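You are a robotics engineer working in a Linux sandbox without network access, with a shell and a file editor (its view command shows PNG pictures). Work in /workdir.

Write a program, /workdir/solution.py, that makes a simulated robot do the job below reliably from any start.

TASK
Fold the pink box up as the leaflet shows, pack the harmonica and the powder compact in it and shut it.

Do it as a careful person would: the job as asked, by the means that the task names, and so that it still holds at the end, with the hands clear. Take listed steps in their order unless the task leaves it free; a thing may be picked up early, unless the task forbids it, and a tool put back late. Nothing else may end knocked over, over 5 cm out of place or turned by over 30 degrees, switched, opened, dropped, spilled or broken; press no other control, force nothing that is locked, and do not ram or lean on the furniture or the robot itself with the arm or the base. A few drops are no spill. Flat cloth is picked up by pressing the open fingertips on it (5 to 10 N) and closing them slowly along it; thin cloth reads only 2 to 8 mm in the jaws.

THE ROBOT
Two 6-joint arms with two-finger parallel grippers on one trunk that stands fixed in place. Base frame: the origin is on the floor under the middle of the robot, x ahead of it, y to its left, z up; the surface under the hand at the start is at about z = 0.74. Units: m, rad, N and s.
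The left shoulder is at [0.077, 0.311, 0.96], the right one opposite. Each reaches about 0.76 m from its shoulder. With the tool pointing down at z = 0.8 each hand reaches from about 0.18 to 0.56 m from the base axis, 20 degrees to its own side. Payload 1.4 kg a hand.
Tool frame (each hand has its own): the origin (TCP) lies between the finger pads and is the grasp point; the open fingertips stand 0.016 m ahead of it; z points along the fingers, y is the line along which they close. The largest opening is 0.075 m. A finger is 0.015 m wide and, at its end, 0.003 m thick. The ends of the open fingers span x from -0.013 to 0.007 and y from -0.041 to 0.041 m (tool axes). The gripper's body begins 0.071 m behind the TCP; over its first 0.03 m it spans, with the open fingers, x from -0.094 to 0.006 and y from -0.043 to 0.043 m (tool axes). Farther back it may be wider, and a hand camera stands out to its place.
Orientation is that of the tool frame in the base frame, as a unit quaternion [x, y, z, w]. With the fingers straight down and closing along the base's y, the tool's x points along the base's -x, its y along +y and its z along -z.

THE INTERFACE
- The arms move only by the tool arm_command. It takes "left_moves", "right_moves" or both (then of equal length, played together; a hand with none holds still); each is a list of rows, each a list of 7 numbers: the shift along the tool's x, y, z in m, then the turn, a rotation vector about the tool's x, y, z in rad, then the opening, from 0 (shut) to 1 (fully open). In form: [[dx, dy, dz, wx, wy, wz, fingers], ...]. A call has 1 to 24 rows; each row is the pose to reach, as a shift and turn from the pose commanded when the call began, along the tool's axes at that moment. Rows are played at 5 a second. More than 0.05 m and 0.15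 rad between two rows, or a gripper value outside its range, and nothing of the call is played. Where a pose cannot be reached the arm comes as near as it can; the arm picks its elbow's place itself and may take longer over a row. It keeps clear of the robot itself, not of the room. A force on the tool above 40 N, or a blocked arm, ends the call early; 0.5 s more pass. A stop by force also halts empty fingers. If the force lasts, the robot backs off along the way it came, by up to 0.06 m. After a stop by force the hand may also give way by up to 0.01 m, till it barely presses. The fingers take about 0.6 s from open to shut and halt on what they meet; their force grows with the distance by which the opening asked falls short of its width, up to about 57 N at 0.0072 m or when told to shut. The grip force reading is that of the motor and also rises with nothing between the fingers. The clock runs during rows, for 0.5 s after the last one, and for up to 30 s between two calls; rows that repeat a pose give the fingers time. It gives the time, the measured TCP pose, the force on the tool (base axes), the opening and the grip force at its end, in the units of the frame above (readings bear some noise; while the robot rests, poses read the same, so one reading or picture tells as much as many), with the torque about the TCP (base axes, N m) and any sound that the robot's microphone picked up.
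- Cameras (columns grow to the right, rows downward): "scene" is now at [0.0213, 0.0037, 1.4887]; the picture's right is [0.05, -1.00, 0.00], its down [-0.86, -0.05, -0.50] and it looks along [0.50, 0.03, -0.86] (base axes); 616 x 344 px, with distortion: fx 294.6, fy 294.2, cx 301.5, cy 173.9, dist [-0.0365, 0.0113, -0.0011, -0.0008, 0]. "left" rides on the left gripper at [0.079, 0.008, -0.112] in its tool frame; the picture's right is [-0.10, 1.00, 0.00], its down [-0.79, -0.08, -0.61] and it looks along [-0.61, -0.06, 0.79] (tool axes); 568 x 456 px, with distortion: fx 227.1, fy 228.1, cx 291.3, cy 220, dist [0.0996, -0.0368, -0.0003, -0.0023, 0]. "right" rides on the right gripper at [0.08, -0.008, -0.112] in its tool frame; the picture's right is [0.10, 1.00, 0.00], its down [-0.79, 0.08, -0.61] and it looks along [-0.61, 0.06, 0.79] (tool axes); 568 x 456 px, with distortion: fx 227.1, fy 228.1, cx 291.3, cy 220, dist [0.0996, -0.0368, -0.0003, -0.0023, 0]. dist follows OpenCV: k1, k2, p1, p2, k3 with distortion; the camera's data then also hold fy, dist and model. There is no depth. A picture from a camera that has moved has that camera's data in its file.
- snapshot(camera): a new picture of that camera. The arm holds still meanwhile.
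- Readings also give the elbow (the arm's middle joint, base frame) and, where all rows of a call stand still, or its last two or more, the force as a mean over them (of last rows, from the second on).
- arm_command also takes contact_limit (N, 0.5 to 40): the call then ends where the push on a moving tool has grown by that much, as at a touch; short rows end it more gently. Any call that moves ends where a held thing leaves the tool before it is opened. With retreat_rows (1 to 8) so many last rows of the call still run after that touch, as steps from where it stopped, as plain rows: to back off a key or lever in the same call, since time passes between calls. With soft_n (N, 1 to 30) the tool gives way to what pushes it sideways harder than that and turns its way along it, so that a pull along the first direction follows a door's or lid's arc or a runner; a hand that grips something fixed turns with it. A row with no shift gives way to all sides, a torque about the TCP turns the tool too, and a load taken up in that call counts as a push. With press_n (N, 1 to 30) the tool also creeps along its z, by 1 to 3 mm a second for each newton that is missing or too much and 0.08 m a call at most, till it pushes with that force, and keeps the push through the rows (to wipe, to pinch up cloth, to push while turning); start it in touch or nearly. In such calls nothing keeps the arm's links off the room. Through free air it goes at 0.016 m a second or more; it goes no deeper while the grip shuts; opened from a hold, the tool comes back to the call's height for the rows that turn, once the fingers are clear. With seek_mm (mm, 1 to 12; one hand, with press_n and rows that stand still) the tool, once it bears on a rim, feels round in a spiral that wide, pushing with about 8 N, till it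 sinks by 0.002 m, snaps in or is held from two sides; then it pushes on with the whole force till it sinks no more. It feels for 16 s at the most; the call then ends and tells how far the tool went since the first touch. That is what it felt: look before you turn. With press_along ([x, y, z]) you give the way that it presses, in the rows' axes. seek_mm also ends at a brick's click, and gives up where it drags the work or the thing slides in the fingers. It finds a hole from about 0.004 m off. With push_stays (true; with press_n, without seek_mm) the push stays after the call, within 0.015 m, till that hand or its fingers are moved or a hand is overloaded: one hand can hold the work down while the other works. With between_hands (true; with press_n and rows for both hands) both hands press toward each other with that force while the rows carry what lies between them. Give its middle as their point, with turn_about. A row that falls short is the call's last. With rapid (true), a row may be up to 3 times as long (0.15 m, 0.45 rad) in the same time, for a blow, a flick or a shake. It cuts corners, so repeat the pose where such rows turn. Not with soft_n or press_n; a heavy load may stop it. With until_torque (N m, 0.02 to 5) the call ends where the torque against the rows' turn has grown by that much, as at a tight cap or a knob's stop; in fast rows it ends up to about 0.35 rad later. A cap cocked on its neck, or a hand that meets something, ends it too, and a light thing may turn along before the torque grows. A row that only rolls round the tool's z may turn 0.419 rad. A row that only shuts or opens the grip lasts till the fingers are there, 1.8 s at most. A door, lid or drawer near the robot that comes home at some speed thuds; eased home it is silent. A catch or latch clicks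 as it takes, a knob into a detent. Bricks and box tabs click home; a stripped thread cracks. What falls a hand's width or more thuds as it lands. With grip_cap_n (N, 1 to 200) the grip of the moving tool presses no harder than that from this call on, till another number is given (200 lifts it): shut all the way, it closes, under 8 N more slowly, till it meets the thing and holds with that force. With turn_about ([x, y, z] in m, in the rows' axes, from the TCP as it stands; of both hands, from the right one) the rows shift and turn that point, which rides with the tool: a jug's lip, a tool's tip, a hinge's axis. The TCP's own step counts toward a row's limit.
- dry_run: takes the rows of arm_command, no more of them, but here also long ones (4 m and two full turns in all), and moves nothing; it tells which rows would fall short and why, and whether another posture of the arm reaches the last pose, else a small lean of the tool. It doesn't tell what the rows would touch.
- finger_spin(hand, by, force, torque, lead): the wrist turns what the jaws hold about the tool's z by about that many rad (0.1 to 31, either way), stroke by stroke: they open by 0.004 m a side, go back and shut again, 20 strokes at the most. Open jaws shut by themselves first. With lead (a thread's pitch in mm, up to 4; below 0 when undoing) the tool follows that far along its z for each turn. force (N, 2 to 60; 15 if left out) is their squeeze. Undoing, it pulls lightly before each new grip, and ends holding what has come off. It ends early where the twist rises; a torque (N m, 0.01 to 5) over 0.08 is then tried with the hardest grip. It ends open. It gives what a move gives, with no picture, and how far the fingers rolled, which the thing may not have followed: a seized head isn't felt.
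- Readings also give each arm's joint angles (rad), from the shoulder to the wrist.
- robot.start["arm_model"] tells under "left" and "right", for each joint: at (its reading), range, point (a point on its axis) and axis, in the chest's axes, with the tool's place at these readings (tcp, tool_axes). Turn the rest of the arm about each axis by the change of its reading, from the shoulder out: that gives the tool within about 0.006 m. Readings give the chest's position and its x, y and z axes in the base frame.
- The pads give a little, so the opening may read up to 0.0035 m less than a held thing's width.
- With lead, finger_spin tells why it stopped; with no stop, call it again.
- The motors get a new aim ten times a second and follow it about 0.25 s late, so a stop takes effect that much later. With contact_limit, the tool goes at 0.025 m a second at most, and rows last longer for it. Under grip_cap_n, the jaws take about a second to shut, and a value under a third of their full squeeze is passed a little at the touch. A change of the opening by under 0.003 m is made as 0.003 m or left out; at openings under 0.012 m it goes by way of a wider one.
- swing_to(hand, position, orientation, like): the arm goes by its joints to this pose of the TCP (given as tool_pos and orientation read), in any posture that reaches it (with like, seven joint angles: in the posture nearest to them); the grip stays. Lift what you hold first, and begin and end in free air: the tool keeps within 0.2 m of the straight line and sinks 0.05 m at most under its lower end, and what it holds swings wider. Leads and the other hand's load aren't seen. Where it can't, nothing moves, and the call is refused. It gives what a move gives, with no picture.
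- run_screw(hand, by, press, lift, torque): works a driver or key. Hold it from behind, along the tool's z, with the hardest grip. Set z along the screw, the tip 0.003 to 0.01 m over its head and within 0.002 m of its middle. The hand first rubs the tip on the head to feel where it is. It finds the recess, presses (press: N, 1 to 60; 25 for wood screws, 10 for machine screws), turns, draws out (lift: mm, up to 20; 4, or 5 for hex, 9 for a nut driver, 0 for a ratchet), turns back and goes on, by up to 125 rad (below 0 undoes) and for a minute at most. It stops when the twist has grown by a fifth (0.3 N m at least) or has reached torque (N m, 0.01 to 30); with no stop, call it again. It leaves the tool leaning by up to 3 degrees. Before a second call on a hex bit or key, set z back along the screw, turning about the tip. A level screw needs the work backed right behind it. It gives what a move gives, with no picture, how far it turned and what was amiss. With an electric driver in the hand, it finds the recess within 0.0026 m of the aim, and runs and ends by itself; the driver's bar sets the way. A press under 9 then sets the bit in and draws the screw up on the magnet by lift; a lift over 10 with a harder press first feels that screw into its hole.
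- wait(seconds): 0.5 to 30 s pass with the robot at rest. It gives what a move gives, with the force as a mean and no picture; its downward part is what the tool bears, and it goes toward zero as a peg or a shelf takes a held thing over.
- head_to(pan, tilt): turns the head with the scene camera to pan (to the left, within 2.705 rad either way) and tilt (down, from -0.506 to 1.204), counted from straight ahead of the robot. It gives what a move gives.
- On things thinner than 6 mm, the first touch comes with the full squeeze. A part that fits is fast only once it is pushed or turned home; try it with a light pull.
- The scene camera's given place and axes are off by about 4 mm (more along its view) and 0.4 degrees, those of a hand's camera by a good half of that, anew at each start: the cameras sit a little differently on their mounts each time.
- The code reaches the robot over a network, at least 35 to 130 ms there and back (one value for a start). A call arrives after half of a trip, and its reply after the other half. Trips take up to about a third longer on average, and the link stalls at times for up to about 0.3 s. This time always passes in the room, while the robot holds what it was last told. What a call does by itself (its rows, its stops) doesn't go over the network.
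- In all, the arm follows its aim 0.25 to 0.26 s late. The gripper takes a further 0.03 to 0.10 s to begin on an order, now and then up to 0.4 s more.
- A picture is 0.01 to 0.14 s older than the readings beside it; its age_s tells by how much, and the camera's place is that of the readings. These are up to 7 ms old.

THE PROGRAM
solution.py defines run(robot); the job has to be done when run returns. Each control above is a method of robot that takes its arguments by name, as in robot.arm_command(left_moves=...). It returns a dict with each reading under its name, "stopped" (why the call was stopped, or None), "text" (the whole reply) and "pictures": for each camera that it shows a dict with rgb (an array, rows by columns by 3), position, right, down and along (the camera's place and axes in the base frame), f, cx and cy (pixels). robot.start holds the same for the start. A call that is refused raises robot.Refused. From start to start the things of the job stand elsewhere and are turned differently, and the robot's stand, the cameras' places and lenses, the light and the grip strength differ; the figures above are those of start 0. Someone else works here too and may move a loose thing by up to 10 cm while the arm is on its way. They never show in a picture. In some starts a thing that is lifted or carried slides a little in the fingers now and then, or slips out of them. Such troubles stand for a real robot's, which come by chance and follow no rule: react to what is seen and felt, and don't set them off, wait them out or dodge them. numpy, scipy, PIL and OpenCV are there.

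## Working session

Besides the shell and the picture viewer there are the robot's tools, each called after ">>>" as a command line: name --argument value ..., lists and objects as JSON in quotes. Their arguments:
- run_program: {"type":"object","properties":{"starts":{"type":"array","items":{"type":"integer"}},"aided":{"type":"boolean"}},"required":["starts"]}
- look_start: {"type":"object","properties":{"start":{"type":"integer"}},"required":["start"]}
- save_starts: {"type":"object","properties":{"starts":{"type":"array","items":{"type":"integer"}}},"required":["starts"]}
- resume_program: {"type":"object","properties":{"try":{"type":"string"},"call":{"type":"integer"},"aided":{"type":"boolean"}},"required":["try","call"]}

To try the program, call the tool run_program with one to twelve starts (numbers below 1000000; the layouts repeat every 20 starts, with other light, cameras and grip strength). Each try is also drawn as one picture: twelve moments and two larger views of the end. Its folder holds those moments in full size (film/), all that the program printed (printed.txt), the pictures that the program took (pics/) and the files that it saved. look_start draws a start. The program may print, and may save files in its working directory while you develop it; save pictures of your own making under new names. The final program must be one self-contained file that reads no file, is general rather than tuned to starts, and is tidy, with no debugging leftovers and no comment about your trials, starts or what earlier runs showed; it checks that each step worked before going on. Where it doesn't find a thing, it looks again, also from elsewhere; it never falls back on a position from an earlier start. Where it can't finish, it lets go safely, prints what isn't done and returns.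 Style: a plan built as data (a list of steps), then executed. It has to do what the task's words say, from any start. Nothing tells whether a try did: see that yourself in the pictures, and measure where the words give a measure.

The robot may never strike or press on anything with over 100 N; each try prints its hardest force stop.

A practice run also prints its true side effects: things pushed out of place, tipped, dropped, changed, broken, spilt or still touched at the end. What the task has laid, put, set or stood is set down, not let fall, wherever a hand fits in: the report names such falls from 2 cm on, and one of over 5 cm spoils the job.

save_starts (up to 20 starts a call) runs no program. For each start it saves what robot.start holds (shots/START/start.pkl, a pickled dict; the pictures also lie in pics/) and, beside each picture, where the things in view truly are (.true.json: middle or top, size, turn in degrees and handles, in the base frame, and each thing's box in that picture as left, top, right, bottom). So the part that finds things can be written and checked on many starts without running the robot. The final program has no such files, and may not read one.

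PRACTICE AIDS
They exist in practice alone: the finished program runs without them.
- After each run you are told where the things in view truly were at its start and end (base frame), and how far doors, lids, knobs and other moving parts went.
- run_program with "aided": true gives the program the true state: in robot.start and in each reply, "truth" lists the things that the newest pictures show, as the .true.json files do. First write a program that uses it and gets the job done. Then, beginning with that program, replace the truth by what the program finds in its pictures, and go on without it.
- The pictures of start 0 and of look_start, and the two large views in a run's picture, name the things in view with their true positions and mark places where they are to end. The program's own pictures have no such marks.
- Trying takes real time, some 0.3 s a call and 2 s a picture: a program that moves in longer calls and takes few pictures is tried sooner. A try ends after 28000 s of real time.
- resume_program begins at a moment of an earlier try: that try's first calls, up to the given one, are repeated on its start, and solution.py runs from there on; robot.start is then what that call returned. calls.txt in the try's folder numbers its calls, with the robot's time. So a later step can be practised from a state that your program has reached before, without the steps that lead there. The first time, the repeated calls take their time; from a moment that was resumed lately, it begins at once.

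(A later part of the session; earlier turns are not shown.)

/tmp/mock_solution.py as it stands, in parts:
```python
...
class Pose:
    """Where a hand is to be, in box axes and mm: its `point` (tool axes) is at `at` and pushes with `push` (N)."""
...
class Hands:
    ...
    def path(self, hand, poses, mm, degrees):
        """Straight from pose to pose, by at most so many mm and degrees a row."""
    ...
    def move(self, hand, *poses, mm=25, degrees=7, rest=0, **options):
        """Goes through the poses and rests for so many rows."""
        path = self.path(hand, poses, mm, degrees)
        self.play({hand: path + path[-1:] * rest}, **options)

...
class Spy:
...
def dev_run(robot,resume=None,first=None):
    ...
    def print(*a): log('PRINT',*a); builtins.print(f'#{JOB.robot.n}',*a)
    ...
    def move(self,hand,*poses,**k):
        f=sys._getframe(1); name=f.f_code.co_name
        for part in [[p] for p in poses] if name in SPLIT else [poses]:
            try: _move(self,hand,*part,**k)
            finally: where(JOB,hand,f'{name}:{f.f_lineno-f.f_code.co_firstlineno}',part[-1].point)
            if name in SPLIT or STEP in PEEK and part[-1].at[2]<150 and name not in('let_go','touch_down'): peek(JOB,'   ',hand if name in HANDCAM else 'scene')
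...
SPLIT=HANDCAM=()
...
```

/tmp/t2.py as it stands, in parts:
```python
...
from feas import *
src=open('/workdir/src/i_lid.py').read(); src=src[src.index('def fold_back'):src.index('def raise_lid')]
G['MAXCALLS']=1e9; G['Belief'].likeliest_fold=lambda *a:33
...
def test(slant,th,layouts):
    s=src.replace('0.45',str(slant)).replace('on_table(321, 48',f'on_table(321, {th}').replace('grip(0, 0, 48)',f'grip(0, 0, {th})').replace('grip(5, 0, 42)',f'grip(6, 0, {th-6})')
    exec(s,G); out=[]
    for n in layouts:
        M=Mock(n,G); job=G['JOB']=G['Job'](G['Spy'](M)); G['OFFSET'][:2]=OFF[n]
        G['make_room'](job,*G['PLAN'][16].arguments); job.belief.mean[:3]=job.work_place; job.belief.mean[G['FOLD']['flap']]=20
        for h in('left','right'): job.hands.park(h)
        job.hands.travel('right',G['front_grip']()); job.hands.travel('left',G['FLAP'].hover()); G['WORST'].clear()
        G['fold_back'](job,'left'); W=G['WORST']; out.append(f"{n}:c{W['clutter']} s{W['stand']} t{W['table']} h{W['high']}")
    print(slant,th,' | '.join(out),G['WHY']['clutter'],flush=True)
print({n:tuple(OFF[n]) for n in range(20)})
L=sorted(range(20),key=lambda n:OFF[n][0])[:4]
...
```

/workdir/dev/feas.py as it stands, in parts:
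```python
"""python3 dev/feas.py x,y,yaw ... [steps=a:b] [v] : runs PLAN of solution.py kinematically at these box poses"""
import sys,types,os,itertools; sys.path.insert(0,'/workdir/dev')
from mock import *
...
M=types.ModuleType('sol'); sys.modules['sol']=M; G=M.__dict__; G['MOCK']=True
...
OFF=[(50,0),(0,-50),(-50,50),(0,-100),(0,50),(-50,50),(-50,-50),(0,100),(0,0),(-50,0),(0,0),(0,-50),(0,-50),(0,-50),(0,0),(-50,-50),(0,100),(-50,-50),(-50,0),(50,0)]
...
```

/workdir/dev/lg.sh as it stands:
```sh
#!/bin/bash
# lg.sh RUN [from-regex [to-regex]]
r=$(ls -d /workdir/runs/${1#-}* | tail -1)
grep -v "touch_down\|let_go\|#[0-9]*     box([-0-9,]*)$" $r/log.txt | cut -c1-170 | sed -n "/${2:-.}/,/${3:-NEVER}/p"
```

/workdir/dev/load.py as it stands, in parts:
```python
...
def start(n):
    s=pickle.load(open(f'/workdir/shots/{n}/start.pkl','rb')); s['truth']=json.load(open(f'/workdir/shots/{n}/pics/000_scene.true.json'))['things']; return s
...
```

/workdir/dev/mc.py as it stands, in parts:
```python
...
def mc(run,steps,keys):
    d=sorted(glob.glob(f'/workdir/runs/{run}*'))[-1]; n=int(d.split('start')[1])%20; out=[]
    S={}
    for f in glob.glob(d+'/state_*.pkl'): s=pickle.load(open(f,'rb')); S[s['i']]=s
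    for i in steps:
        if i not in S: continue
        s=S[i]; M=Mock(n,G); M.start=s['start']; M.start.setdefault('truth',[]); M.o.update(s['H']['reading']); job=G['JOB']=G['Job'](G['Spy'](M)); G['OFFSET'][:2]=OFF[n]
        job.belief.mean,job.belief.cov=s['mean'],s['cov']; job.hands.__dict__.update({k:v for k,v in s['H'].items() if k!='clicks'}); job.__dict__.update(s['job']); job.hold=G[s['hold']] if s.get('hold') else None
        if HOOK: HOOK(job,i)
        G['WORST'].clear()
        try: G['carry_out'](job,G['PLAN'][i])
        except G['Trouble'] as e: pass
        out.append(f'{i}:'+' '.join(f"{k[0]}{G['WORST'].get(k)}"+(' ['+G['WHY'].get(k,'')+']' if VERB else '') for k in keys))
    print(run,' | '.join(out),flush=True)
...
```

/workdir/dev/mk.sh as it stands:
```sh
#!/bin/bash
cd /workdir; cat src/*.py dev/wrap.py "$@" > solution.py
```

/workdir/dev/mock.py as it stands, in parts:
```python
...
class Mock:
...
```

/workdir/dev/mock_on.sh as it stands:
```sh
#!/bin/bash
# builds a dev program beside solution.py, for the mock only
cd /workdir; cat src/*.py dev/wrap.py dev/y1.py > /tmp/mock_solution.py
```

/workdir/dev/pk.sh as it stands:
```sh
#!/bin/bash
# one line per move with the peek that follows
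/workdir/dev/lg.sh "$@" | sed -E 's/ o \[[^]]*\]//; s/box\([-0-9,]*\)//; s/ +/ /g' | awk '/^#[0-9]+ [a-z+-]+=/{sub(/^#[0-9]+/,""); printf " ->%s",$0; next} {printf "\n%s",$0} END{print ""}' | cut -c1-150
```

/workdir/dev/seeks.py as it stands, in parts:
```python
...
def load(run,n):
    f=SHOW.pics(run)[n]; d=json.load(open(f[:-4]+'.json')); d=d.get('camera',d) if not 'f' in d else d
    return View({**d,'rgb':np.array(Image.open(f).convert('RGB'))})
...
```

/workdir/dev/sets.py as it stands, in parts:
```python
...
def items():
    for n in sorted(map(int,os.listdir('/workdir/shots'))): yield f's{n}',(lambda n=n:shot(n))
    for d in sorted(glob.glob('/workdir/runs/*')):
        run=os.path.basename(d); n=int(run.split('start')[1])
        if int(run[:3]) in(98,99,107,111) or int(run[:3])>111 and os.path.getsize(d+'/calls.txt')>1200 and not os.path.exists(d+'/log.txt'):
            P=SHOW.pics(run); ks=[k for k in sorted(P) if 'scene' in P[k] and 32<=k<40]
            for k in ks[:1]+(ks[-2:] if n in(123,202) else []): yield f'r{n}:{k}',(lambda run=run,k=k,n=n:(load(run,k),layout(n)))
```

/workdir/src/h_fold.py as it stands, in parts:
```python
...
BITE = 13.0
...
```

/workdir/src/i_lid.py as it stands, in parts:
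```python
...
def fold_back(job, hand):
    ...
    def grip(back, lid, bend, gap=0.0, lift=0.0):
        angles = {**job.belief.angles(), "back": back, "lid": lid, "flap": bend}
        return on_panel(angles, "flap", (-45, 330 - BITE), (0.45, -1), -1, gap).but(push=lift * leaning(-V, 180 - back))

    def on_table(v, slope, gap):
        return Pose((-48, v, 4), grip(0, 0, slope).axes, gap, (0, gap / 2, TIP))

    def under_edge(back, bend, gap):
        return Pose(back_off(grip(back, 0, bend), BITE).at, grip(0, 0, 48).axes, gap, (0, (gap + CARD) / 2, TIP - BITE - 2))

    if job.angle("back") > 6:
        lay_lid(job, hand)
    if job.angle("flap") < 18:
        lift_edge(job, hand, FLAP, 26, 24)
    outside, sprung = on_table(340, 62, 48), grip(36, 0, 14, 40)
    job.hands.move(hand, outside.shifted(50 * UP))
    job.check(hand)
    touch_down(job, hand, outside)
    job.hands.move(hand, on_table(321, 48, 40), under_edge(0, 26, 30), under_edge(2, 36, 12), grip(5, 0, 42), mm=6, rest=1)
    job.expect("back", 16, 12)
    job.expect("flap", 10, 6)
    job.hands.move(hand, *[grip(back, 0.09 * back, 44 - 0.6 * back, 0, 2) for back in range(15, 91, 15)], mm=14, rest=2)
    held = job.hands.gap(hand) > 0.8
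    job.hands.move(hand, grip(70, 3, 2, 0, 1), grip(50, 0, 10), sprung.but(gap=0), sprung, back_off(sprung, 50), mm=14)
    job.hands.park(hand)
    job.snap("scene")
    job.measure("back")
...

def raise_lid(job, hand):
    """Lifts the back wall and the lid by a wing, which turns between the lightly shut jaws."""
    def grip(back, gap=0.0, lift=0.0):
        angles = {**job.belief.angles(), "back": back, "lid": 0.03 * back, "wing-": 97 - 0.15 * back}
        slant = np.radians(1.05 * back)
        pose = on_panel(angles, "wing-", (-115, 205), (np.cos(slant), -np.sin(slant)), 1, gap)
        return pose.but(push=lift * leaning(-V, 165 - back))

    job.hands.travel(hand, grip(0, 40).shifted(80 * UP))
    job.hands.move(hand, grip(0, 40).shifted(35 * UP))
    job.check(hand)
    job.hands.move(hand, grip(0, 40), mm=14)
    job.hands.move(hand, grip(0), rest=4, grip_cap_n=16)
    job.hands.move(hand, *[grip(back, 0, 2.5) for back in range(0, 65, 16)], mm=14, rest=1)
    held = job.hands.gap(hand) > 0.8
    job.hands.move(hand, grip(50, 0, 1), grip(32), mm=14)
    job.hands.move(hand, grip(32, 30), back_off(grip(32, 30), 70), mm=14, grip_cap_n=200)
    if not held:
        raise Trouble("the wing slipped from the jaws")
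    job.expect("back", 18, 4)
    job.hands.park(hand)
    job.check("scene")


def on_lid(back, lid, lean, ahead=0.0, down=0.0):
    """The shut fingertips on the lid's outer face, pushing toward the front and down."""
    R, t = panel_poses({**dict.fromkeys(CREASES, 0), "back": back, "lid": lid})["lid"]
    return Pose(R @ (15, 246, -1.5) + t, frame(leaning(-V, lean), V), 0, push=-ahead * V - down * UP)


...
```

```bash
cd /workdir && python - <<'EOF'
p='src/i_lid.py'; s=open(p).read()
s=s.replace('(-45, 330 - BITE), (0.45, -1)','(-41, 330 - BITE), (0.9, -1)').replace('Pose((-48, v, 4)','Pose((-46, v, 5)')
s=s.replace('on_table(321, 48, 40), under_edge(0, 26, 30), under_edge(2, 36, 12), grip(5, 0, 42)','on_table(321, 52, 40), under_edge(0, 27, 30), under_edge(2, 38, 12), grip(7, 2, 43)').replace('grip(0, 0, 48)','grip(0, 0, 52)')
open(p,'w').write(s)
EOF
dev/mock_on.sh; cd dev; python - <<'EOF'
s=open('/tmp/t2.py').read()
s=s[:s.index("print({n:")]+"test(0.9,52,range(0,20,1))\n"
s=s.replace("s=src.replace('0.45',str(slant)).replace('on_table(321, 48',f'on_table(321, {th}').replace('grip(0, 0, 48)',f'grip(0, 0, {th})').replace('grip(5, 0, 42)',f'grip(6, 0, {th-6})')","s=src").replace("h{W['high']}","h{W['high']} a{W['arms']} l{W['limit']}")
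open('/tmp/t2.py','w').write(s)
EOF
OMP_NUM_THREADS=1 python /tmp/t2.py; cd ..; cat > dev/z2.py <<'EOF'

ATTEMPTS=3; MAXCALLS=700; SPLIT=('fold_back',)
def run(robot): dev_run(robot,('108_start125',270))
EOF
dev/mk.sh dev/z2.py
```

```text
0.9 52 0:c67 s24 t11 h0 a96 l102 | 1:c48 s24 t11 h0 a88 l102 | 2:c21 s24 t11 h0 a105 l102 | 3:c41 s24 t11 h0 a80 l102 | 4:c66 s24 t11 h0 a105 l102 | 5:c21 s24 t11 h0 a105 l102 | 6:c19 s24 t11 h0 a88 l102 | 7:c70 s24 t11 h0 a109 l101 | 8:c56 s24 t11 h0 a96 l102 | 9:c20 s24 t11 h0 a96 l102 | 10:c56 s24 t11 h0 a96 l102 | 11:c48 s24 t11 h0 a88 l102 | 12:c48 s24 t11 h0 a88 l102 | 13:c48 s24 t11 h0 a88 l102 | 14:c56 s24 t11 h0 a96 l102 | 15:c19 s24 t11 h0 a88 l102 | 16:c70 s24 t11 h0 a109 l102 | 17:c19 s24 t11 h0 a88 l102 | 18:c20 s24 t11 h0 a96 l102 | 19:c67 s24 t11 h0 a96 l102 l at[-46. 319.  15.] z[ 67. -35. -66.] g48 box3 [   6.   43. -100.] [279. 344.  68.]
```

>>> resume_program --try "108_start125" --call 270 --aided true

```text
start 125: the program ran to its end; ended at 822 s after 227 calls; force stops 0; side effects: none; picture: runs/124_start125/film.png
truly, at the start (base frame, m): pink box middle [0.324, -0.017, 0.741], turned 27.0 degrees; harmonica middle [0.487, 0.274, 0.749], turned -79.0 degrees; pink box inside top [0.323, -0.015, 0.743], turned 27.0 degrees; powder compact middle [0.518, -0.156, 0.748], turned -71.0 degrees; cedar ring middle [0.285, 0.555, 0.79], turned -81.0 degrees; brush middle [0.32, -0.385, 0.784], turned -88.0 degrees; cedar block middle [0.245, -0.385, 0.779], turned -73.0 degrees; folded orange t-shirt middle [0.286, 0.56, 0.771], turned -89.0 degrees; folded grey shorts middle [0.286, -0.382, 0.763], turned -89.0 degrees; folded red t-shirt middle [0.285, 0.552, 0.75], turned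 -91.0 degrees; folded black shorts middle [0.273, -0.392, 0.747], turned -91.0 degrees; pink box lid flap middle [0.186, 0.254, 0.741], turned to 0.0 degrees (shut 90.0, open 0.0); blue shorts middle [0.521, 0.53, 0.775], its own corners (two of the hem, then the upper outer ends) [[0.472, 0.546, 0.745], [0.514, 0.43, 0.745], [0.555, 0.478, 0.745], [0.552, 0.523, 0.745]], the middle of its top edge [0.615, 0.559, 0.749], 26% lying open; green t-shirt middle [0.52, -0.351, 0.776], its own corners (two of the hem, then the upper outer ends) [[0.441, -0.355, 0.745], [0.513, -0.347, 0.745], [0.569, -0.449, 0.745], [0.465, -0.274, 0.745]], the middle of its top edge [0.604, -0.374, 0.749], 21% lying open; tub middle [0.517, 0.53, 0.777], turned -90.0 degrees; pink box right lid wing middle [0.317, 0.216, 0.741], turned to 0.0 degrees (shut 90.0, open 0.0)
truly, at the end (base frame, m): pink box middle [0.369, -0.022, 0.741], turned -4.0 degrees; harmonica middle [0.369, 0.007, 0.752], turned -5.0 degrees; powder compact middle [0.365, -0.05, 0.751], turned 96.0 degrees; brush middle [0.32, -0.385, 0.784], turned -88.0 degrees; cedar block middle [0.245, -0.385, 0.779], turned -73.0 degrees; folded grey shorts middle [0.286, -0.382, 0.763], turned -89.0 degrees; folded black shorts middle [0.273, -0.392, 0.747], turned -91.0 degrees; cedar ring middle [0.285, 0.555, 0.79], turned -81.0 degrees; folded orange t-shirt middle [0.286, 0.56, 0.771], turned -89.0 degrees; green t-shirt middle [0.52, -0.351, 0.776], its own corners (two of the hem, then the upper outer ends) [[0.441, -0.355, 0.745], [0.513, -0.347, 0.745], [0.569, -0.449, 0.745], [0.465, -0.274, 0.745]], the middle of its top edge [0.604, -0.374, 0.749], 21% lying open; folded red t-shirt middle [0.285, 0.552, 0.75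], turned -91.0 degrees; white tray middle [0.517, -0.36, 0.765], turned -90.0 degrees; pink box wall top middle [0.364, -0.095, 0.8], turned to 91.5 degrees (shut 90.0, open 0.0); pink box left front ear middle [0.312, -0.092, 0.771], turned to 89.6 degrees (shut 90.0, open 0.0); pink box front wall middle [0.364, -0.099, 0.771], turned to 89.5 degrees (shut 90.0, open 0.0); pink box inner wall middle [0.364, -0.092, 0.771], turned to 87.8 degrees (shut 90.0, open 0.0)
truly, parts that move: pink box lid flap turns from 90 (shut) to 0 (open) degrees: 0 at the start, -10 to 142.2 on the way, 87.6 at the end; pink box right lid wing turns from 90 (shut) to 0 (open) degrees: 0 at the start, 0 to 172 on the way, 97.6 at the end; pink box lid turns from 90 (shut) to 0 (open) degrees: 0 at the start, -8.3 to 93.4 on the way, 92.2 at the end; pink box left lid wing turns from 90 (shut) to 0 (open) degrees: 0.3 at the start, 0.3 to 172 on the way, 91.7 at the end; pink box wall top turns from 90 (shut) to 0 (open) degrees: 91.4 at the start, 91.4 to 93.9 on the way, 91.5 at the end; pink box inner wall turns from 90 (shut) to 0 (open) degrees: 87.9 at the start, 86.6 to 89 on the way, 87.8 at the end; pink box front wall turns from 90 (shut) to 0 (open) degrees: 89.5 at the start, 89.5 to 90.4 on the way, 89.5 at the end; pink box right front ear turns from 90 (shut) to 0 (open) degrees: 89.6 at the start, 89.6 to 89.9 on the way, 89.6 at the end
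#496 reached the end 496
```

```bash
cd /workdir && dev/pk.sh 124 "== 17" | grep -v "hold_front\|slide_held\|pry_up:\(10\|17\|18\|21\)\|press_flat\|lower_lid\|tip_lid\|take:\|carry\|set_down\|pack:" | cut -c1-130
```

```text
== 17 fold the back wall up @270 t=467.6
#273 r(130, 152) err[ 4. -3.8 -0.1] rim=91/88 inner=88/92 harm[523. 278. 749.]y-45
#277 s(238, 298) err[ 2.9 -3.2 -0.4]
#280 lift_edge:3 l at [-43 267 50] off [-3 0 2] F [0 0 2] gap 74.6 g0
#281 l(161, 188) err[ 2.8 -2. -0.5]
#285 pry_up:15 l at [-46 265 0] off [-6 2 -3] F [ 0 -1 24] gap 55.8 g8
#291 pry_up:15 l at [-38 267 -1] off [ 2 5 -4] F [ 1 1 19] gap 48.3 g6
#295 fold_back:17 l at [-43 340 57] off [3 0 2] F [ 3 1 -1] gap 48.3 g0 -> flap=21
#297 l(124, 112) err[ 6.2 -2.6 -0.5]
#300 fold_back:20 l at [-43 327 6] off [3 6 1] F [-1 1 4] gap 39.3 g0
#302 fold_back:20 l at [-48 325 24] off [2 4 1] F [ 0 1 -3] gap 30.3 g0 -> flap=23
#304 fold_back:20 l at [-46 320 40] off [3 5 1] F [ 2 0 -2] gap 12.1 g0 -> flap=27 lid=3
#306 fold_back:20 l at [-37 299 67] off [ 4 -1 6] F [ 2 0 -2] gap 2.2 g46
#307 box(367,-17,-4,tilt1) flap=38 lid=5
#308 fold_back:23 l at [-38 291 94] off [ 3 -4 7] F [ 1 -1 -3] gap 2.2 g46
#309 box(367,-17,-4,tilt1) flap=29 lid=8
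#310 fold_back:23 l at [-38 263 146] off [ 3 -5 5] F [ 2 -2 -5] gap 2.2 g46
#311 box(367,-17,-4,tilt2) flap=21 lid=11
#312 fold_back:23 l at [-40 223 189] off [ 1 -5 3] F [ 2 1 -5] gap 2.2 g46
#313 box(366,-18,-4,tilt2) flap=14 back=38
#314 fold_back:23 l at [-39 176 219] off [ 2 -1 -1] F [-1 2 -3] gap 2.2 g47
#315 box(366,-18,-4,tilt2) flap=8 back=54
#316 fold_back:23 l at [-37 118 238] off [ 4 -1 1] F [ 1 4 -2] gap 2.2 g46
#317 box(365,-18,-3,tilt1) flap=-1 lid=9 back=71
#318 fold_back:23 l at [-35 56 241] off [ 6 -2 1] F [ 1 3 -1] gap 2.2 g45
#319 box(366,-18,-4,tilt1) flap=-10 back=88
#320 fold_back:25 l at [-36 148 233] off [ 5 -1 2] F [ 1 -3 -3] gap 2.2 g46
#321 box(366,-18,-4,tilt2) flap=2 lid=4 back=67
#322 fold_back:25 l at [-36 224 191] off [ 5 -2 1] F [ 2 -3 -1] gap 2.0 g45
#323 box(366,-18,-4,tilt2) flap=10 lid=2 back=46
#324 fold_back:25 l at [-37 263 152] off [ 4 -2 2] F [ 2 -4 0] gap 2.2 g46
#325 box(367,-18,-4,tilt1) flap=13 back=34
#326 fold_back:25 l at [-37 262 152] off [ 4 -3 2] F [2 1 0] gap 40.1 g0
#327 box(367,-18,-4,tilt1) flap=7 lid=0
#328 fold_back:25 l at [-75 288 180] off [-1 -1 2] F [ 2 -2 -4] gap 40.1 g0 -> back=32
 likeliest_fold 26
#332 s(198, 278) err[ 2.8 -2.7 0.4] rim=92/88
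== 18 lay the lid down to crease it @332 t=538.8
#334 lay_lid:4 l at [-20 200 18] off [0 0 0] F [0 1 2] gap 0.0 g39
#335 lay_lid:5 l at [-21 201 3] off [-1 1 0] F [-1 2 14] gap 0.0 g39
#336 lay_lid:6 l at [-42 266 83] off [-2 -1 -1] F [ 1 -1 -2] gap 75.0 g0
#337 l(171, 202) err[ 3.9 -0.6 0.6] rim=92/88 back=2/2
 evidence 1.0
== 19 fold the near wing @337 t=547.6
#339 fold_lying:4 l at [-64 226 47] off [ 1 0 -1] F [-1 1 3] gap 75.0 g0
#340 l(117, 114) err[ 1.7 -3.7 0.2] rim=92/88
#344 pry_up:15 l at [-62 226 1] off [-1 0 -2] F [-3 2 28] gap 61.0 g10
#350 pry_up:15 l at [-61 227 1] off [-1 1 -2] F [-2 -2 27] gap 57.8 g9
#354 l(100, 125) err[ 1.3 -2.5 -0.1] rim=92/88 w-=17/15 back=0/2
#357 pinch_up:5 l at [-46 227 44] off [3 1 0] F [-3 2 6] gap 2.0 g33
#364 l(100, 152) err[ 2. -2.8 0. ] inner=88/92 rim=93/88 w-=98/98
 evidence 1.0
== 20 fold the far wing @364 t=591.0
#366 fold_lying:4 l at [ 67 226 46] off [ 2 0 -2] F [ 0 -1 2] gap 74.6 g0
#367 l(118, 116) err[ 4. -1.6 0.3] inner=88/92 rim=93/88 w-=98/102
#371 pry_up:15 l at [ 57 225 -1] off [-3 -1 -4] F [ 3 0 19] gap 57.3 g6
#377 pry_up:15 l at [ 59 225 -1] off [-1 -1 -4] F [ 3 -1 16] gap 52.7 g6
#381 l(82, 113) err[ 3.4 -1.5 0.1] inner=88/92 rim=93/88 w+=15/13 w-=98/102
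#385 pinch_up:5 l at [ 42 225 45] off [-6 -1 2] F [-3 -2 9] gap 2.4 g23
#392 l(142, 164) err[ 1.3 -0.8 0.5] inner=88/92 rim=93/88 w+=98/98 back=2/2 w-=98/102
 evidence 1.0
== 21 fold the flap @392 t=636.4
#394 fold_lying:4 l at [-40 267 50] off [ 0 0 -1] F [2 1 3] gap 75.0 g0
#395 l(94, 141) err[ 1.4 -2.5 0.2] inner=88/92 rim=93/88 w-=98/102
#399 pry_up:15 l at [-40 261 2] off [ 0 -2 -1] F [-2 1 26] gap 61.2 g8
#405 pry_up:15 l at [-40 266 0] off [ 0 4 -3] F [-2 1 26] gap 52.7 g9
#409 l(67, 118) err[ 2.8 -2.1 0.6] inner=88/92 rim=93/88 flap=14/13 w-=98/102
#413 pinch_up:5 l at [-39 246 43] off [ 1 -2 2] F [-2 1 8] gap 2.6 g17
#418 l(97, 136) err[ 4.2 -3.1 0.3] inner=87/92 rim=93/88 flap=76/75 w-=97/102
 evidence 0.97
== 22 raise the back wall and the lid again @418 t=678.7
#420 raise_lid:9 l at [-75 203 75] off [-3 -2 0] F [ 0 -1 2] gap 39.9 g0
#421 l(78, 106) err[ 1.8 -5.1 0.3] inner=87/92 rim=93/88 w-=97/102
#422 raise_lid:11 l at [-72 204 39] off [ 0 -1 0] F [2 1 1] gap 39.9 g0
#423 raise_lid:12 l at [-74 204 37] off [-1 -1 -2] F [0 0 0] gap 2.6 g18
#424 raise_lid:13 l at [-79 95 127] off [ 0 -1 -6] F [ 1 1 -4] gap 2.6 g14
#425 raise_lid:15 l at [-74 153 101] off [ 2 -11 -1] F [-2 -3 0] gap 2.7 g14
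#426 raise_lid:16 l at [-75 164 170] off [-2 -1 -2] F [-1 -1 -2] gap 29.8 g0
#428 s(143, 234) err[ 3. -5.3 0.6] inner=87/92 rim=93/88 back=8/10 w-=92/102
== 23 pack the harmonica @428 t=702.4
 seek [523.5 275.5 134.1]
#433 s(189, 273) err[ 2.7 -3.9 -0.1] w-=92/101
 best_grasp (-46, 8, 0)
 seek [527.5 278. 137.5]
#443 l(89, 126) err[ 4. -4.1 -0.3] be+=90/94 rim=92/88 inner=87/92 w-=92/101 harm[370. 2. 842.]y-4t1
#449 s(196, 282) err[ 2.7 -4.5 -0.3] w-=92/101 harm[367. 4. 752.]y-5
 seek [369. 2.5 175.3]
== 24 pack the powder compact @450 t=737.3
 seek [ 553.5 -150.5 0. ]
#452 s(185, 279) err[ 2.6 -4.5 -0.4] w-=92/101
 best_grasp (-20, 16, 0)
 seek [ 553. -151. 0.]
#462 r(63, 116) err[ 5.3 -1. 1.5] rim=92/88 inner=87/92 be+=90/94 w-=92/101 powd[363. -52. 837.]y95
#468 s(192, 266) err[ 2.4 -4.6 -0. ] w-=92/101 powd[365. -51. 751.]y97
 seek [370.5 -54.5 0. ]
== 25 shut the lid @469 t=767.7
#472 r(73, 91) err[ 1.5 -3.6 -0.4] rim=92/88 inner=87/92 be+=90/95 w-=92/101
#496 s(141, 183) err[ 0.3 -3.6 -0.1] harm[369. 7. 752.]y-5
 evidence 1.0
== end @496 t=821.9
PRINT reached the end 496
#497 final 
```

```bash
cd /workdir/dev && cat > /tmp/t3.py <<'EOF'
import sys; sys.path.insert(0,'/workdir/dev')
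from feas import *
import glob
src=open('/workdir/src/i_lid.py').read(); src=src[src.index('def raise_lid'):src.index('def on_lid')]
G['MAXCALLS']=1e9
for top in (64,72,80,88):
  exec(src.replace('range(0, 65, 16)',f'np.linspace(0,{top},6)'),G); out=[]
  for run in ('108_start125','108_start123','108_start133','118_start303','118_start307','118_start316'):
    d=glob.glob(f'/workdir/runs/{run}')[0]; n=int(d.split('start')[1])%20; S={}
    for f in glob.glob(d+'/state_*.pkl'): s=pickle.load(open(f,'rb')); S[s['i']]=s
    s=S[19]; M=Mock(n,G); M.start=s['start']; M.start.setdefault('truth',[]); M.o.update(s['H']['reading']); job=G['JOB']=G['Job'](G['Spy'](M)); G['OFFSET'][:2]=OFF[n]
    job.belief.mean,job.belief.cov=s['mean'],s['cov']; job.hands.__dict__.update({k:v for k,v in s['H'].items() if k!='clicks'}); job.__dict__.update(s['job']); job.hold=G[s['hold']]
    G['WORST'].clear(); G['raise_lid'](job,'left'); W=G['WORST']; out.append(f"a{W['arms']} A{W['Arms']} h{W['high']} l{W['limit']} s{W['stand']}")
  print(top,' | '.join(out),G['WHY']['arms'])
EOF
OMP_NUM_THREADS=1 python /tmp/t3.py; cd ..; python dev/show.py 124 332 428 449 468
```

```text
64 a55 A54 h0 l101 s104 | a39 A34 h0 l34 s103 | a44 A43 h0 l102 s106 | a30 A25 h0 l35 s109 | a46 A59 h0 l102 s109 | a51 A54 h0 l102 s112 l at[-79.  96. 133.] z[   2.   -2. -100.] g0 (18, 21) [-35.  -3. 327.] [ 37. -97. 311.]
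72 a42 A36 h0 l101 s104 | a24 A20 h0 l34 s103 | a31 A31 h0 l102 s106 | a15 A10 h0 l35 s109 | a34 A41 h0 l102 s109 | a38 A36 h0 l102 s112 l at[-80.  77. 135.] z[   2.   -3. -100.] g0 (18, 21) [-39. -24. 328.] [ 37. -97. 311.]
80 a26 A19 h0 l101 s104 | a11 A8 h0 l34 s103 | a20 A20 h0 l102 s106 | a1 A-1 h0 l35 s109 | a20 A22 h0 l102 s109 | a23 A19 h0 l102 s112 l at[-80.  59. 133.] z[   1.   -3. -100.] g0 (18, 22) [-43. -44. 326.] [ -10. -122.  352.]
88 a11 A4 h0 l101 s104 | a1 A0 h0 l34 s103 | a14 A12 h0 l102 s106 | a-8 A-9 h0 l35 s109 | a8 A3 h0 l102 s109 | a9 A2 h0 l102 s112 l at[-81.  40. 129.] z[  -0.   -3. -100.] g0 (18, 22) [-44. -64. 321.] [ -10. -122.  352.]
```

View /workdir/v/a.png

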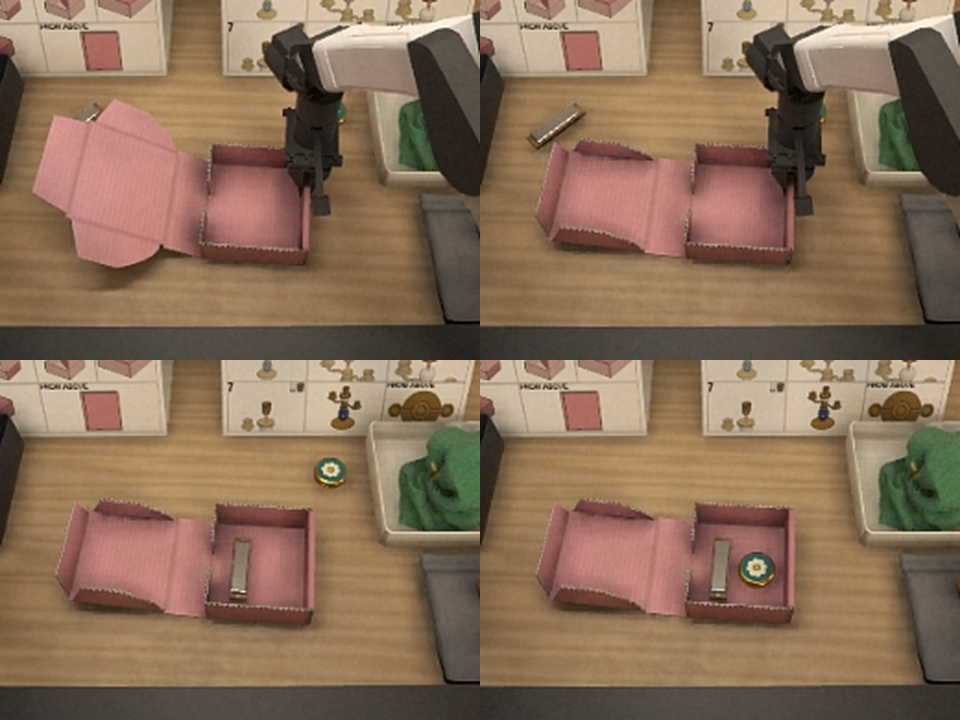

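```bash
cd /workdir && python - <<'EOF'
p='src/i_lid.py'; s=open(p).read()
s=s.replace("slant = np.radians(1.05 * back)","slant = np.radians(0.75 * back)")
open(p,'w').write(s)
EOF
dev/mock_on.sh; cd dev; sed -i 's/for top in (64,72,80,88)/for top in (80,88)/' /tmp/t3.py; OMP_NUM_THREADS=1 python /tmp/t3.py; cd ..; python - <<'EOF'
p='src/i_lid.py'; s=open(p).read()
s=s.replace("for back in range(0, 65, 16)], mm=14, rest=1)","for back in range(0, 85, 14)], mm=14, rest=1)")
s=s.replace("job.hands.move(hand, grip(50, 0, 1), grip(32), mm=14)","job.hands.move(hand, grip(68, 0, 1.5), grip(50, 0, 1), grip(32), mm=14)")
open(p,'w').write(s)
EOF
cat > dev/z2.py <<'EOF'

ATTEMPTS=3; MAXCALLS=700; SPLIT=('raise_lid',); LAST=22
def run(robot): dev_run(robot,('124_start125',418))
EOF
dev/mk.sh dev/z2.py
```

```text
80 a2 A-7 h0 l92 s96 | a23 A14 h-22 l32 s88 | a20 A15 h-9 l44 s88 | a17 A7 h-24 l17 s93 | a-8 A-20 h0 l102 s102 | a-2 A-10 h0 l102 s94 l at[-80.  71. 133.] z[  4.  36. -93.] g0 (14, 16) [-68. -62. 167.] [-57. -65. 165.]
88 a-4 A-6 h0 l47 s87 | a23 A14 h-29 l32 s78 | a19 A15 h-16 l45 s78 | a17 A8 h-31 l17 s84 | a-20 A-20 h0 l84 s94 | a-2 A-10 h0 l102 s85 l at[-80.  68. 133.] z[  4.  36. -93.] g0 (14, 16) [-69. -66. 166.] [-57. -65. 165.]
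```

>>> resume_program --try "124_start125" --call 418 --aided true

```text
start 125: the program ran to its end; ended at 806 s after 100 calls; force stops 0; side effects: none; picture: runs/125_start125/film.png
truly, at the start (base frame, m): pink box middle [0.324, -0.017, 0.741], turned 27.0 degrees; harmonica middle [0.487, 0.274, 0.749], turned -79.0 degrees; pink box inside top [0.323, -0.015, 0.743], turned 27.0 degrees; powder compact middle [0.518, -0.156, 0.748], turned -71.0 degrees; cedar ring middle [0.285, 0.555, 0.79], turned -81.0 degrees; brush middle [0.32, -0.385, 0.784], turned -88.0 degrees; cedar block middle [0.245, -0.385, 0.779], turned -73.0 degrees; folded orange t-shirt middle [0.286, 0.56, 0.771], turned -89.0 degrees; folded grey shorts middle [0.286, -0.382, 0.763], turned -89.0 degrees; folded red t-shirt middle [0.285, 0.552, 0.75], turned -91.0 degrees; folded black shorts middle [0.273, -0.392, 0.747], turned -91.0 degrees; pink box lid flap middle [0.186, 0.254, 0.741], turned to 0.0 degrees (shut 90.0, open 0.0); blue shorts middle [0.521, 0.53, 0.775], its own corners (two of the hem, then the upper outer ends) [[0.472, 0.546, 0.745], [0.514, 0.43, 0.745], [0.555, 0.478, 0.745], [0.552, 0.523, 0.745]], the middle of its top edge [0.615, 0.559, 0.749], 26% lying open; green t-shirt middle [0.52, -0.351, 0.776], its own corners (two of the hem, then the upper outer ends) [[0.441, -0.355, 0.745], [0.513, -0.347, 0.745], [0.569, -0.449, 0.745], [0.465, -0.274, 0.745]], the middle of its top edge [0.604, -0.374, 0.749], 21% lying open; tub middle [0.517, 0.53, 0.777], turned -90.0 degrees; pink box right lid wing middle [0.317, 0.216, 0.741], turned to 0.0 degrees (shut 90.0, open 0.0)
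truly, at the end (base frame, m): pink box middle [0.367, -0.026, 0.741], turned -4.0 degrees; harmonica middle [0.523, 0.278, 0.749], turned -45.0 degrees; pink box inside top [0.367, -0.024, 0.743], turned -4.0 degrees; powder compact middle [0.549, -0.148, 0.748], turned -11.0 degrees; brush middle [0.32, -0.385, 0.784], turned -88.0 degrees; cedar block middle [0.245, -0.385, 0.779], turned -73.0 degrees; folded grey shorts middle [0.286, -0.382, 0.763], turned -89.0 degrees; pink box lid flap middle [0.387, 0.249, 0.807], turned to 75.7 degrees (shut 90.0, open 0.0); folded black shorts middle [0.273, -0.392, 0.747], turned -91.0 degrees; pink box left lid wing middle [0.303, 0.183, 0.791], turned to 86.2 degrees (shut 90.0, open 0.0); cedar ring middle [0.285, 0.555, 0.79], turned -81.0 degrees; folded orange t-shirt middle [0.286, 0.56, 0.771], turned -89.0 degrees; pink box lid middle [0.381, 0.178, 0.769], turned to -1.5 degrees (shut 90.0, open 0.0); green t-shirt middle [0.52, -0.351, 0.776], its own corners (two of the hem, then the upper outer ends) [[0.441, -0.355, 0.745], [0.513, -0.347, 0.745], [0.569, -0.449, 0.745], [0.465, -0.274, 0.745]], the middle of its top edge [0.604, -0.374, 0.749], 21% lying open; folded red t-shirt middle [0.285, 0.552, 0.75], turned -91.0 degrees; pink box right lid wing middle [0.455, 0.172, 0.791], turned to 97.8 degrees (shut 90.0, open 0.0)
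truly, parts that move: pink box lid flap turns from 90 (shut) to 0 (open) degrees: 0 at the start, -10 to 142.2 on the way, 75.7 at the end; pink box right lid wing turns from 90 (shut) to 0 (open) degrees: 0 at the start, 0 to 172 on the way, 97.8 at the end; pink box lid turns from 90 (shut) to 0 (open) degrees: 0 at the start, -11.9 to 11.4 on the way, -1.5 at the end; pink box left lid wing turns from 90 (shut) to 0 (open) degrees: 0.3 at the start, 0.3 to 172 on the way, 86.2 at the end; pink box wall top turns from 90 (shut) to 0 (open) degrees: 91.4 at the start, 91.4 to 93.7 on the way, 92.5 at the end; pink box inner wall turns from 90 (shut) to 0 (open) degrees: 87.9 at the start, 86.8 to 89 on the way, 86.8 at the end; pink box front wall turns from 90 (shut) to 0 (open) degrees: 89.5 at the start, 89.5 to 90.4 on the way, 89.5 at the end; pink box right front ear turns from 90 (shut) to 0 (open) degrees: 89.6 at the start, 89.6 to 89.9 on the way, 89.9 at the end
#438 Trouble while trying to raise the back wall and the lid again: the left arm's move ended early: out of reach, approached as far as the arm can: row 3 (row 3: the arm would meet the other arm; short by 0.01 m and 0.017 rad)
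#474 Trouble while trying to raise the back wall and the lid again: the left arm's move ended early: out of reach, approached as far as the arm can: row 3 (row 3: the arm would meet the other arm; short by 0.01 m and 0.017 rad)
#510 Trouble while trying to raise the back wall and the lid again: the left arm's move ended early: out of reach, approached as far as the arm can: row 3 (row 3: the arm would meet the other arm; short by 0.01 m and 0.017 rad)
#510 GAVE UP 22
#513 Trouble while letting go: the left arm's move ended early: out of reach, approached as far as the arm can: row 1 (row 1: the arm would meet the other arm; short by 0.009 m and 0.0 rad)
```

```bash
cd /workdir && dev/pk.sh 125 "== 22" | cut -c1-130
```

```text
== 22 raise the back wall and the lid again @418 t=678.7
#420 raise_lid:9 l at [-75 203 74] off [-3 -2 0] F [1 1 2] gap 39.9 g0
#422 l(77, 111) err[ 2.1 -5. 0.4] inner=87/92 rim=93/88 w-=97/102
#423 raise_lid:11 l at [-73 204 39] off [-1 -1 0] F [1 0 1] gap 39.9 g0
#425 raise_lid:12 l at [-73 204 37] off [-1 -1 -2] F [ 0 -1 0] gap 2.6 g18
#427 raise_lid:13 l at [-73 204 37] off [-1 -1 -2] F [ 2 0 -1] gap 2.6 g18
#429 raise_lid:13 l at [-74 192 69] off [-1 0 -1] F [ 0 1 -4] gap 2.6 g18 -> w-=95 lid=-10 back=21
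#431 raise_lid:13 l at [-76 171 94] off [-1 -1 -2] F [-2 2 -3] gap 2.6 g18 -> w-=92 back=35
#433 raise_lid:13 l at [-77 144 113] off [ 0 -1 -3] F [ 0 2 -4] gap 2.6 g18 -> w-=90 back=49
#435 raise_lid:13 l at [-78 117 124] off [-1 2 -6] F [-2 6 -4] gap 2.6 g18 -> w-=88 back=62
 #437 ! left hand out of reach, approached as far as the arm can: row 3 (row 3: the arm would meet the other arm; short by 0.01 m 
 #438 swing_to left [ 0. 2. -1.]
#438 raise_lid:13 l at [-79 98 126] off [0 0 0] F [-2 4 -2] gap 2.6 g18
PRINT Trouble while trying to raise the back wall and the lid again: the left arm's move ended early: out of reach, approached as 
 #445 swing_to left [ 0. -0. -0.]
 #446 swing_to right [ 0. -0. -0.]
#447 s(176, 276) err[ 2.2 -4.3 -0.5] w-=87/102 lid=-2/-0
#449 hold_front:4 r at [ 30 -32 85] off [ 0 1 -3] F [0 0 2] gap 49.6 g0
#450 r(68, 85) err[ 1.8 -1.8 0.3] rim=92/88 inner=87/92 back=6/2 w-=87/102
#451 hold_front:6 r at [ 29 -34 25] off [-1 -1 -3] F [-4 -4 1] gap 49.6 g0
#452 hold_front:7 r at [ 30 -33 25] off [ 0 0 -3] F [0 0 2] gap 8.7 g52
#453 hold_front:12 r at [ 30 -36 22] off [ 0 -3 -6] F [ 2 2 19] gap 8.7 g52
#455 raise_lid:9 l at [-75 205 74] off [-3 0 0] F [-1 0 1] gap 39.4 g0
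#457 l(39, 122) REJECTED err[ 1.8 -1.8 0.3] inner=88/92 rim=93/88 w-=87/102 back=6/2
#458 s(134, 211) err[ 1.8 -3.7 -0.7] inner=88/92 rim=93/88 w-=87/102 back=6/2
#459 raise_lid:11 l at [-74 204 39] off [-1 -1 -1] F [-1 2 2] gap 39.4 g0
#461 raise_lid:12 l at [-79 206 36] off [-6 1 -3] F [-1 1 1] gap 2.6 g17 -> w-=98
#463 raise_lid:13 l at [-79 206 36] off [-6 1 -3] F [-1 2 -1] gap 2.6 g18
#465 raise_lid:13 l at [-79 194 68] off [-5 2 -1] F [ 0 0 -6] gap 2.6 g17
#466 box(367,-25,-4,tilt1) w-=96 lid=-12 back=24
#467 raise_lid:13 l at [-79 173 94] off [-4 2 -2] F [ 0 2 -5] gap 2.6 g18
#468 box(367,-25,-4,tilt1) w-=93 back=38
#469 raise_lid:13 l at [-79 148 113] off [-3 3 -3] F [-2 4 -2] gap 2.6 g17
#470 box(367,-25,-4,tilt1) w-=91 back=51
#471 raise_lid:13 l at [-80 118 125] off [-2 4 -4] F [-3 6 -2] gap 2.6 g17
#472 box(367,-25,-4,tilt1) w-=89 lid=-10 back=64
 #473 ! left hand out of reach, approached as far as the arm can: row 3 (row 3: the arm would meet the other arm; short by 0.01 m 
 #474 swing_to left [0. 3. 0.]
#474 raise_lid:13 l at [-81 99 130] off [0 0 0] F [ 1 -1 -1] gap 2.6 g18
PRINT Trouble while trying to raise the back wall and the lid again: the left arm's move ended early: out of reach, approached as 
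 #481 swing_to left [ 0. -0. 0.]
 #482 swing_to right [ 0. 0. -0.]
#483 s(182, 280) err[ 2.6 -4. -1.3] w-=87/102 lid=-2/-0
#485 hold_front:4 r at [ 29 -33 88] off [-1 0 0] F [ 0 -1 2] gap 49.6 g0
#486 r(68, 94) err[ 1.9 -2.5 0.2] rim=92/88 inner=87/92 back=9/2 w-=87/102
#487 hold_front:6 r at [ 30 -33 26] off [ 0 0 -2] F [-1 0 2] gap 49.6 g0
#488 hold_front:7 r at [ 29 -33 25] off [-1 0 -3] F [ 0 -1 1] gap 8.7 g52
#489 hold_front:12 r at [ 29 -35 22] off [-1 -2 -6] F [ 2 2 18] gap 8.7 g52
#491 raise_lid:9 l at [-74 204 73] off [-1 -1 -1] F [ 2 -1 1] gap 39.6 g0
#493 l(51, 141) REJECTED err[ 1.9 -2.5 0.2] inner=88/92 rim=93/88 w-=87/102 back=9/2
#494 s(132, 215) err[ 1.9 -4.6 -1.5] inner=88/92 rim=93/88 w-=87/102 back=9/2
#495 raise_lid:11 l at [-73 207 39] off [-1 2 -1] F [-1 -1 2] gap 39.6 g0
#497 raise_lid:12 l at [-79 209 37] off [-6 4 -2] F [-1 -1 1] gap 2.6 g16 -> w-=97
#499 raise_lid:13 l at [-78 209 38] off [-6 4 -1] F [ 0 1 -2] gap 2.6 g16
#501 raise_lid:13 l at [-79 196 69] off [-5 4 -1] F [-3 3 -3] gap 2.6 g16
#502 box(367,-25,-4,tilt1) w-=95 lid=-11 back=27
#503 raise_lid:13 l at [-79 174 96] off [-4 2 0] F [-1 1 -5] gap 2.6 g16
#504 box(367,-25,-4,tilt1) w-=93 back=41
#505 raise_lid:13 l at [-79 148 114] off [-3 3 -2] F [-2 4 -3] gap 2.6 g17
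#506 box(367,-25,-4,tilt1) w-=90 lid=-9 back=54
#507 raise_lid:13 l at [-80 118 126] off [-2 4 -3] F [-3 5 -2] gap 2.6 g16
#508 box(367,-26,-4,tilt1) w-=88 back=67
 #509 ! left hand out of reach, approached as far as the arm can: row 3 (row 3: the arm would meet the other arm; short by 0.01 m 
 #510 swing_to left [0. 3. 0.]
#510 raise_lid:13 l at [-80 99 131] off [0 0 0] F [ 0 0 -1] gap 2.6 g16
PRINT Trouble while trying to raise the back wall and the lid again: the left arm's move ended early: out of reach, approached as 
PRINT GAVE UP 22
 #512 ! left hand out of reach, approached as far as the arm can: row 1 (row 1: the arm would meet the other arm; short by 0.009 m
 #513 swing_to left [ 0. 0. -0.]
PRINT Trouble while letting go: the left arm's move ended early: out of reach, approached as far as the arm can: row 1 (row 1: the
#518 final w-=86 lid=-2
```

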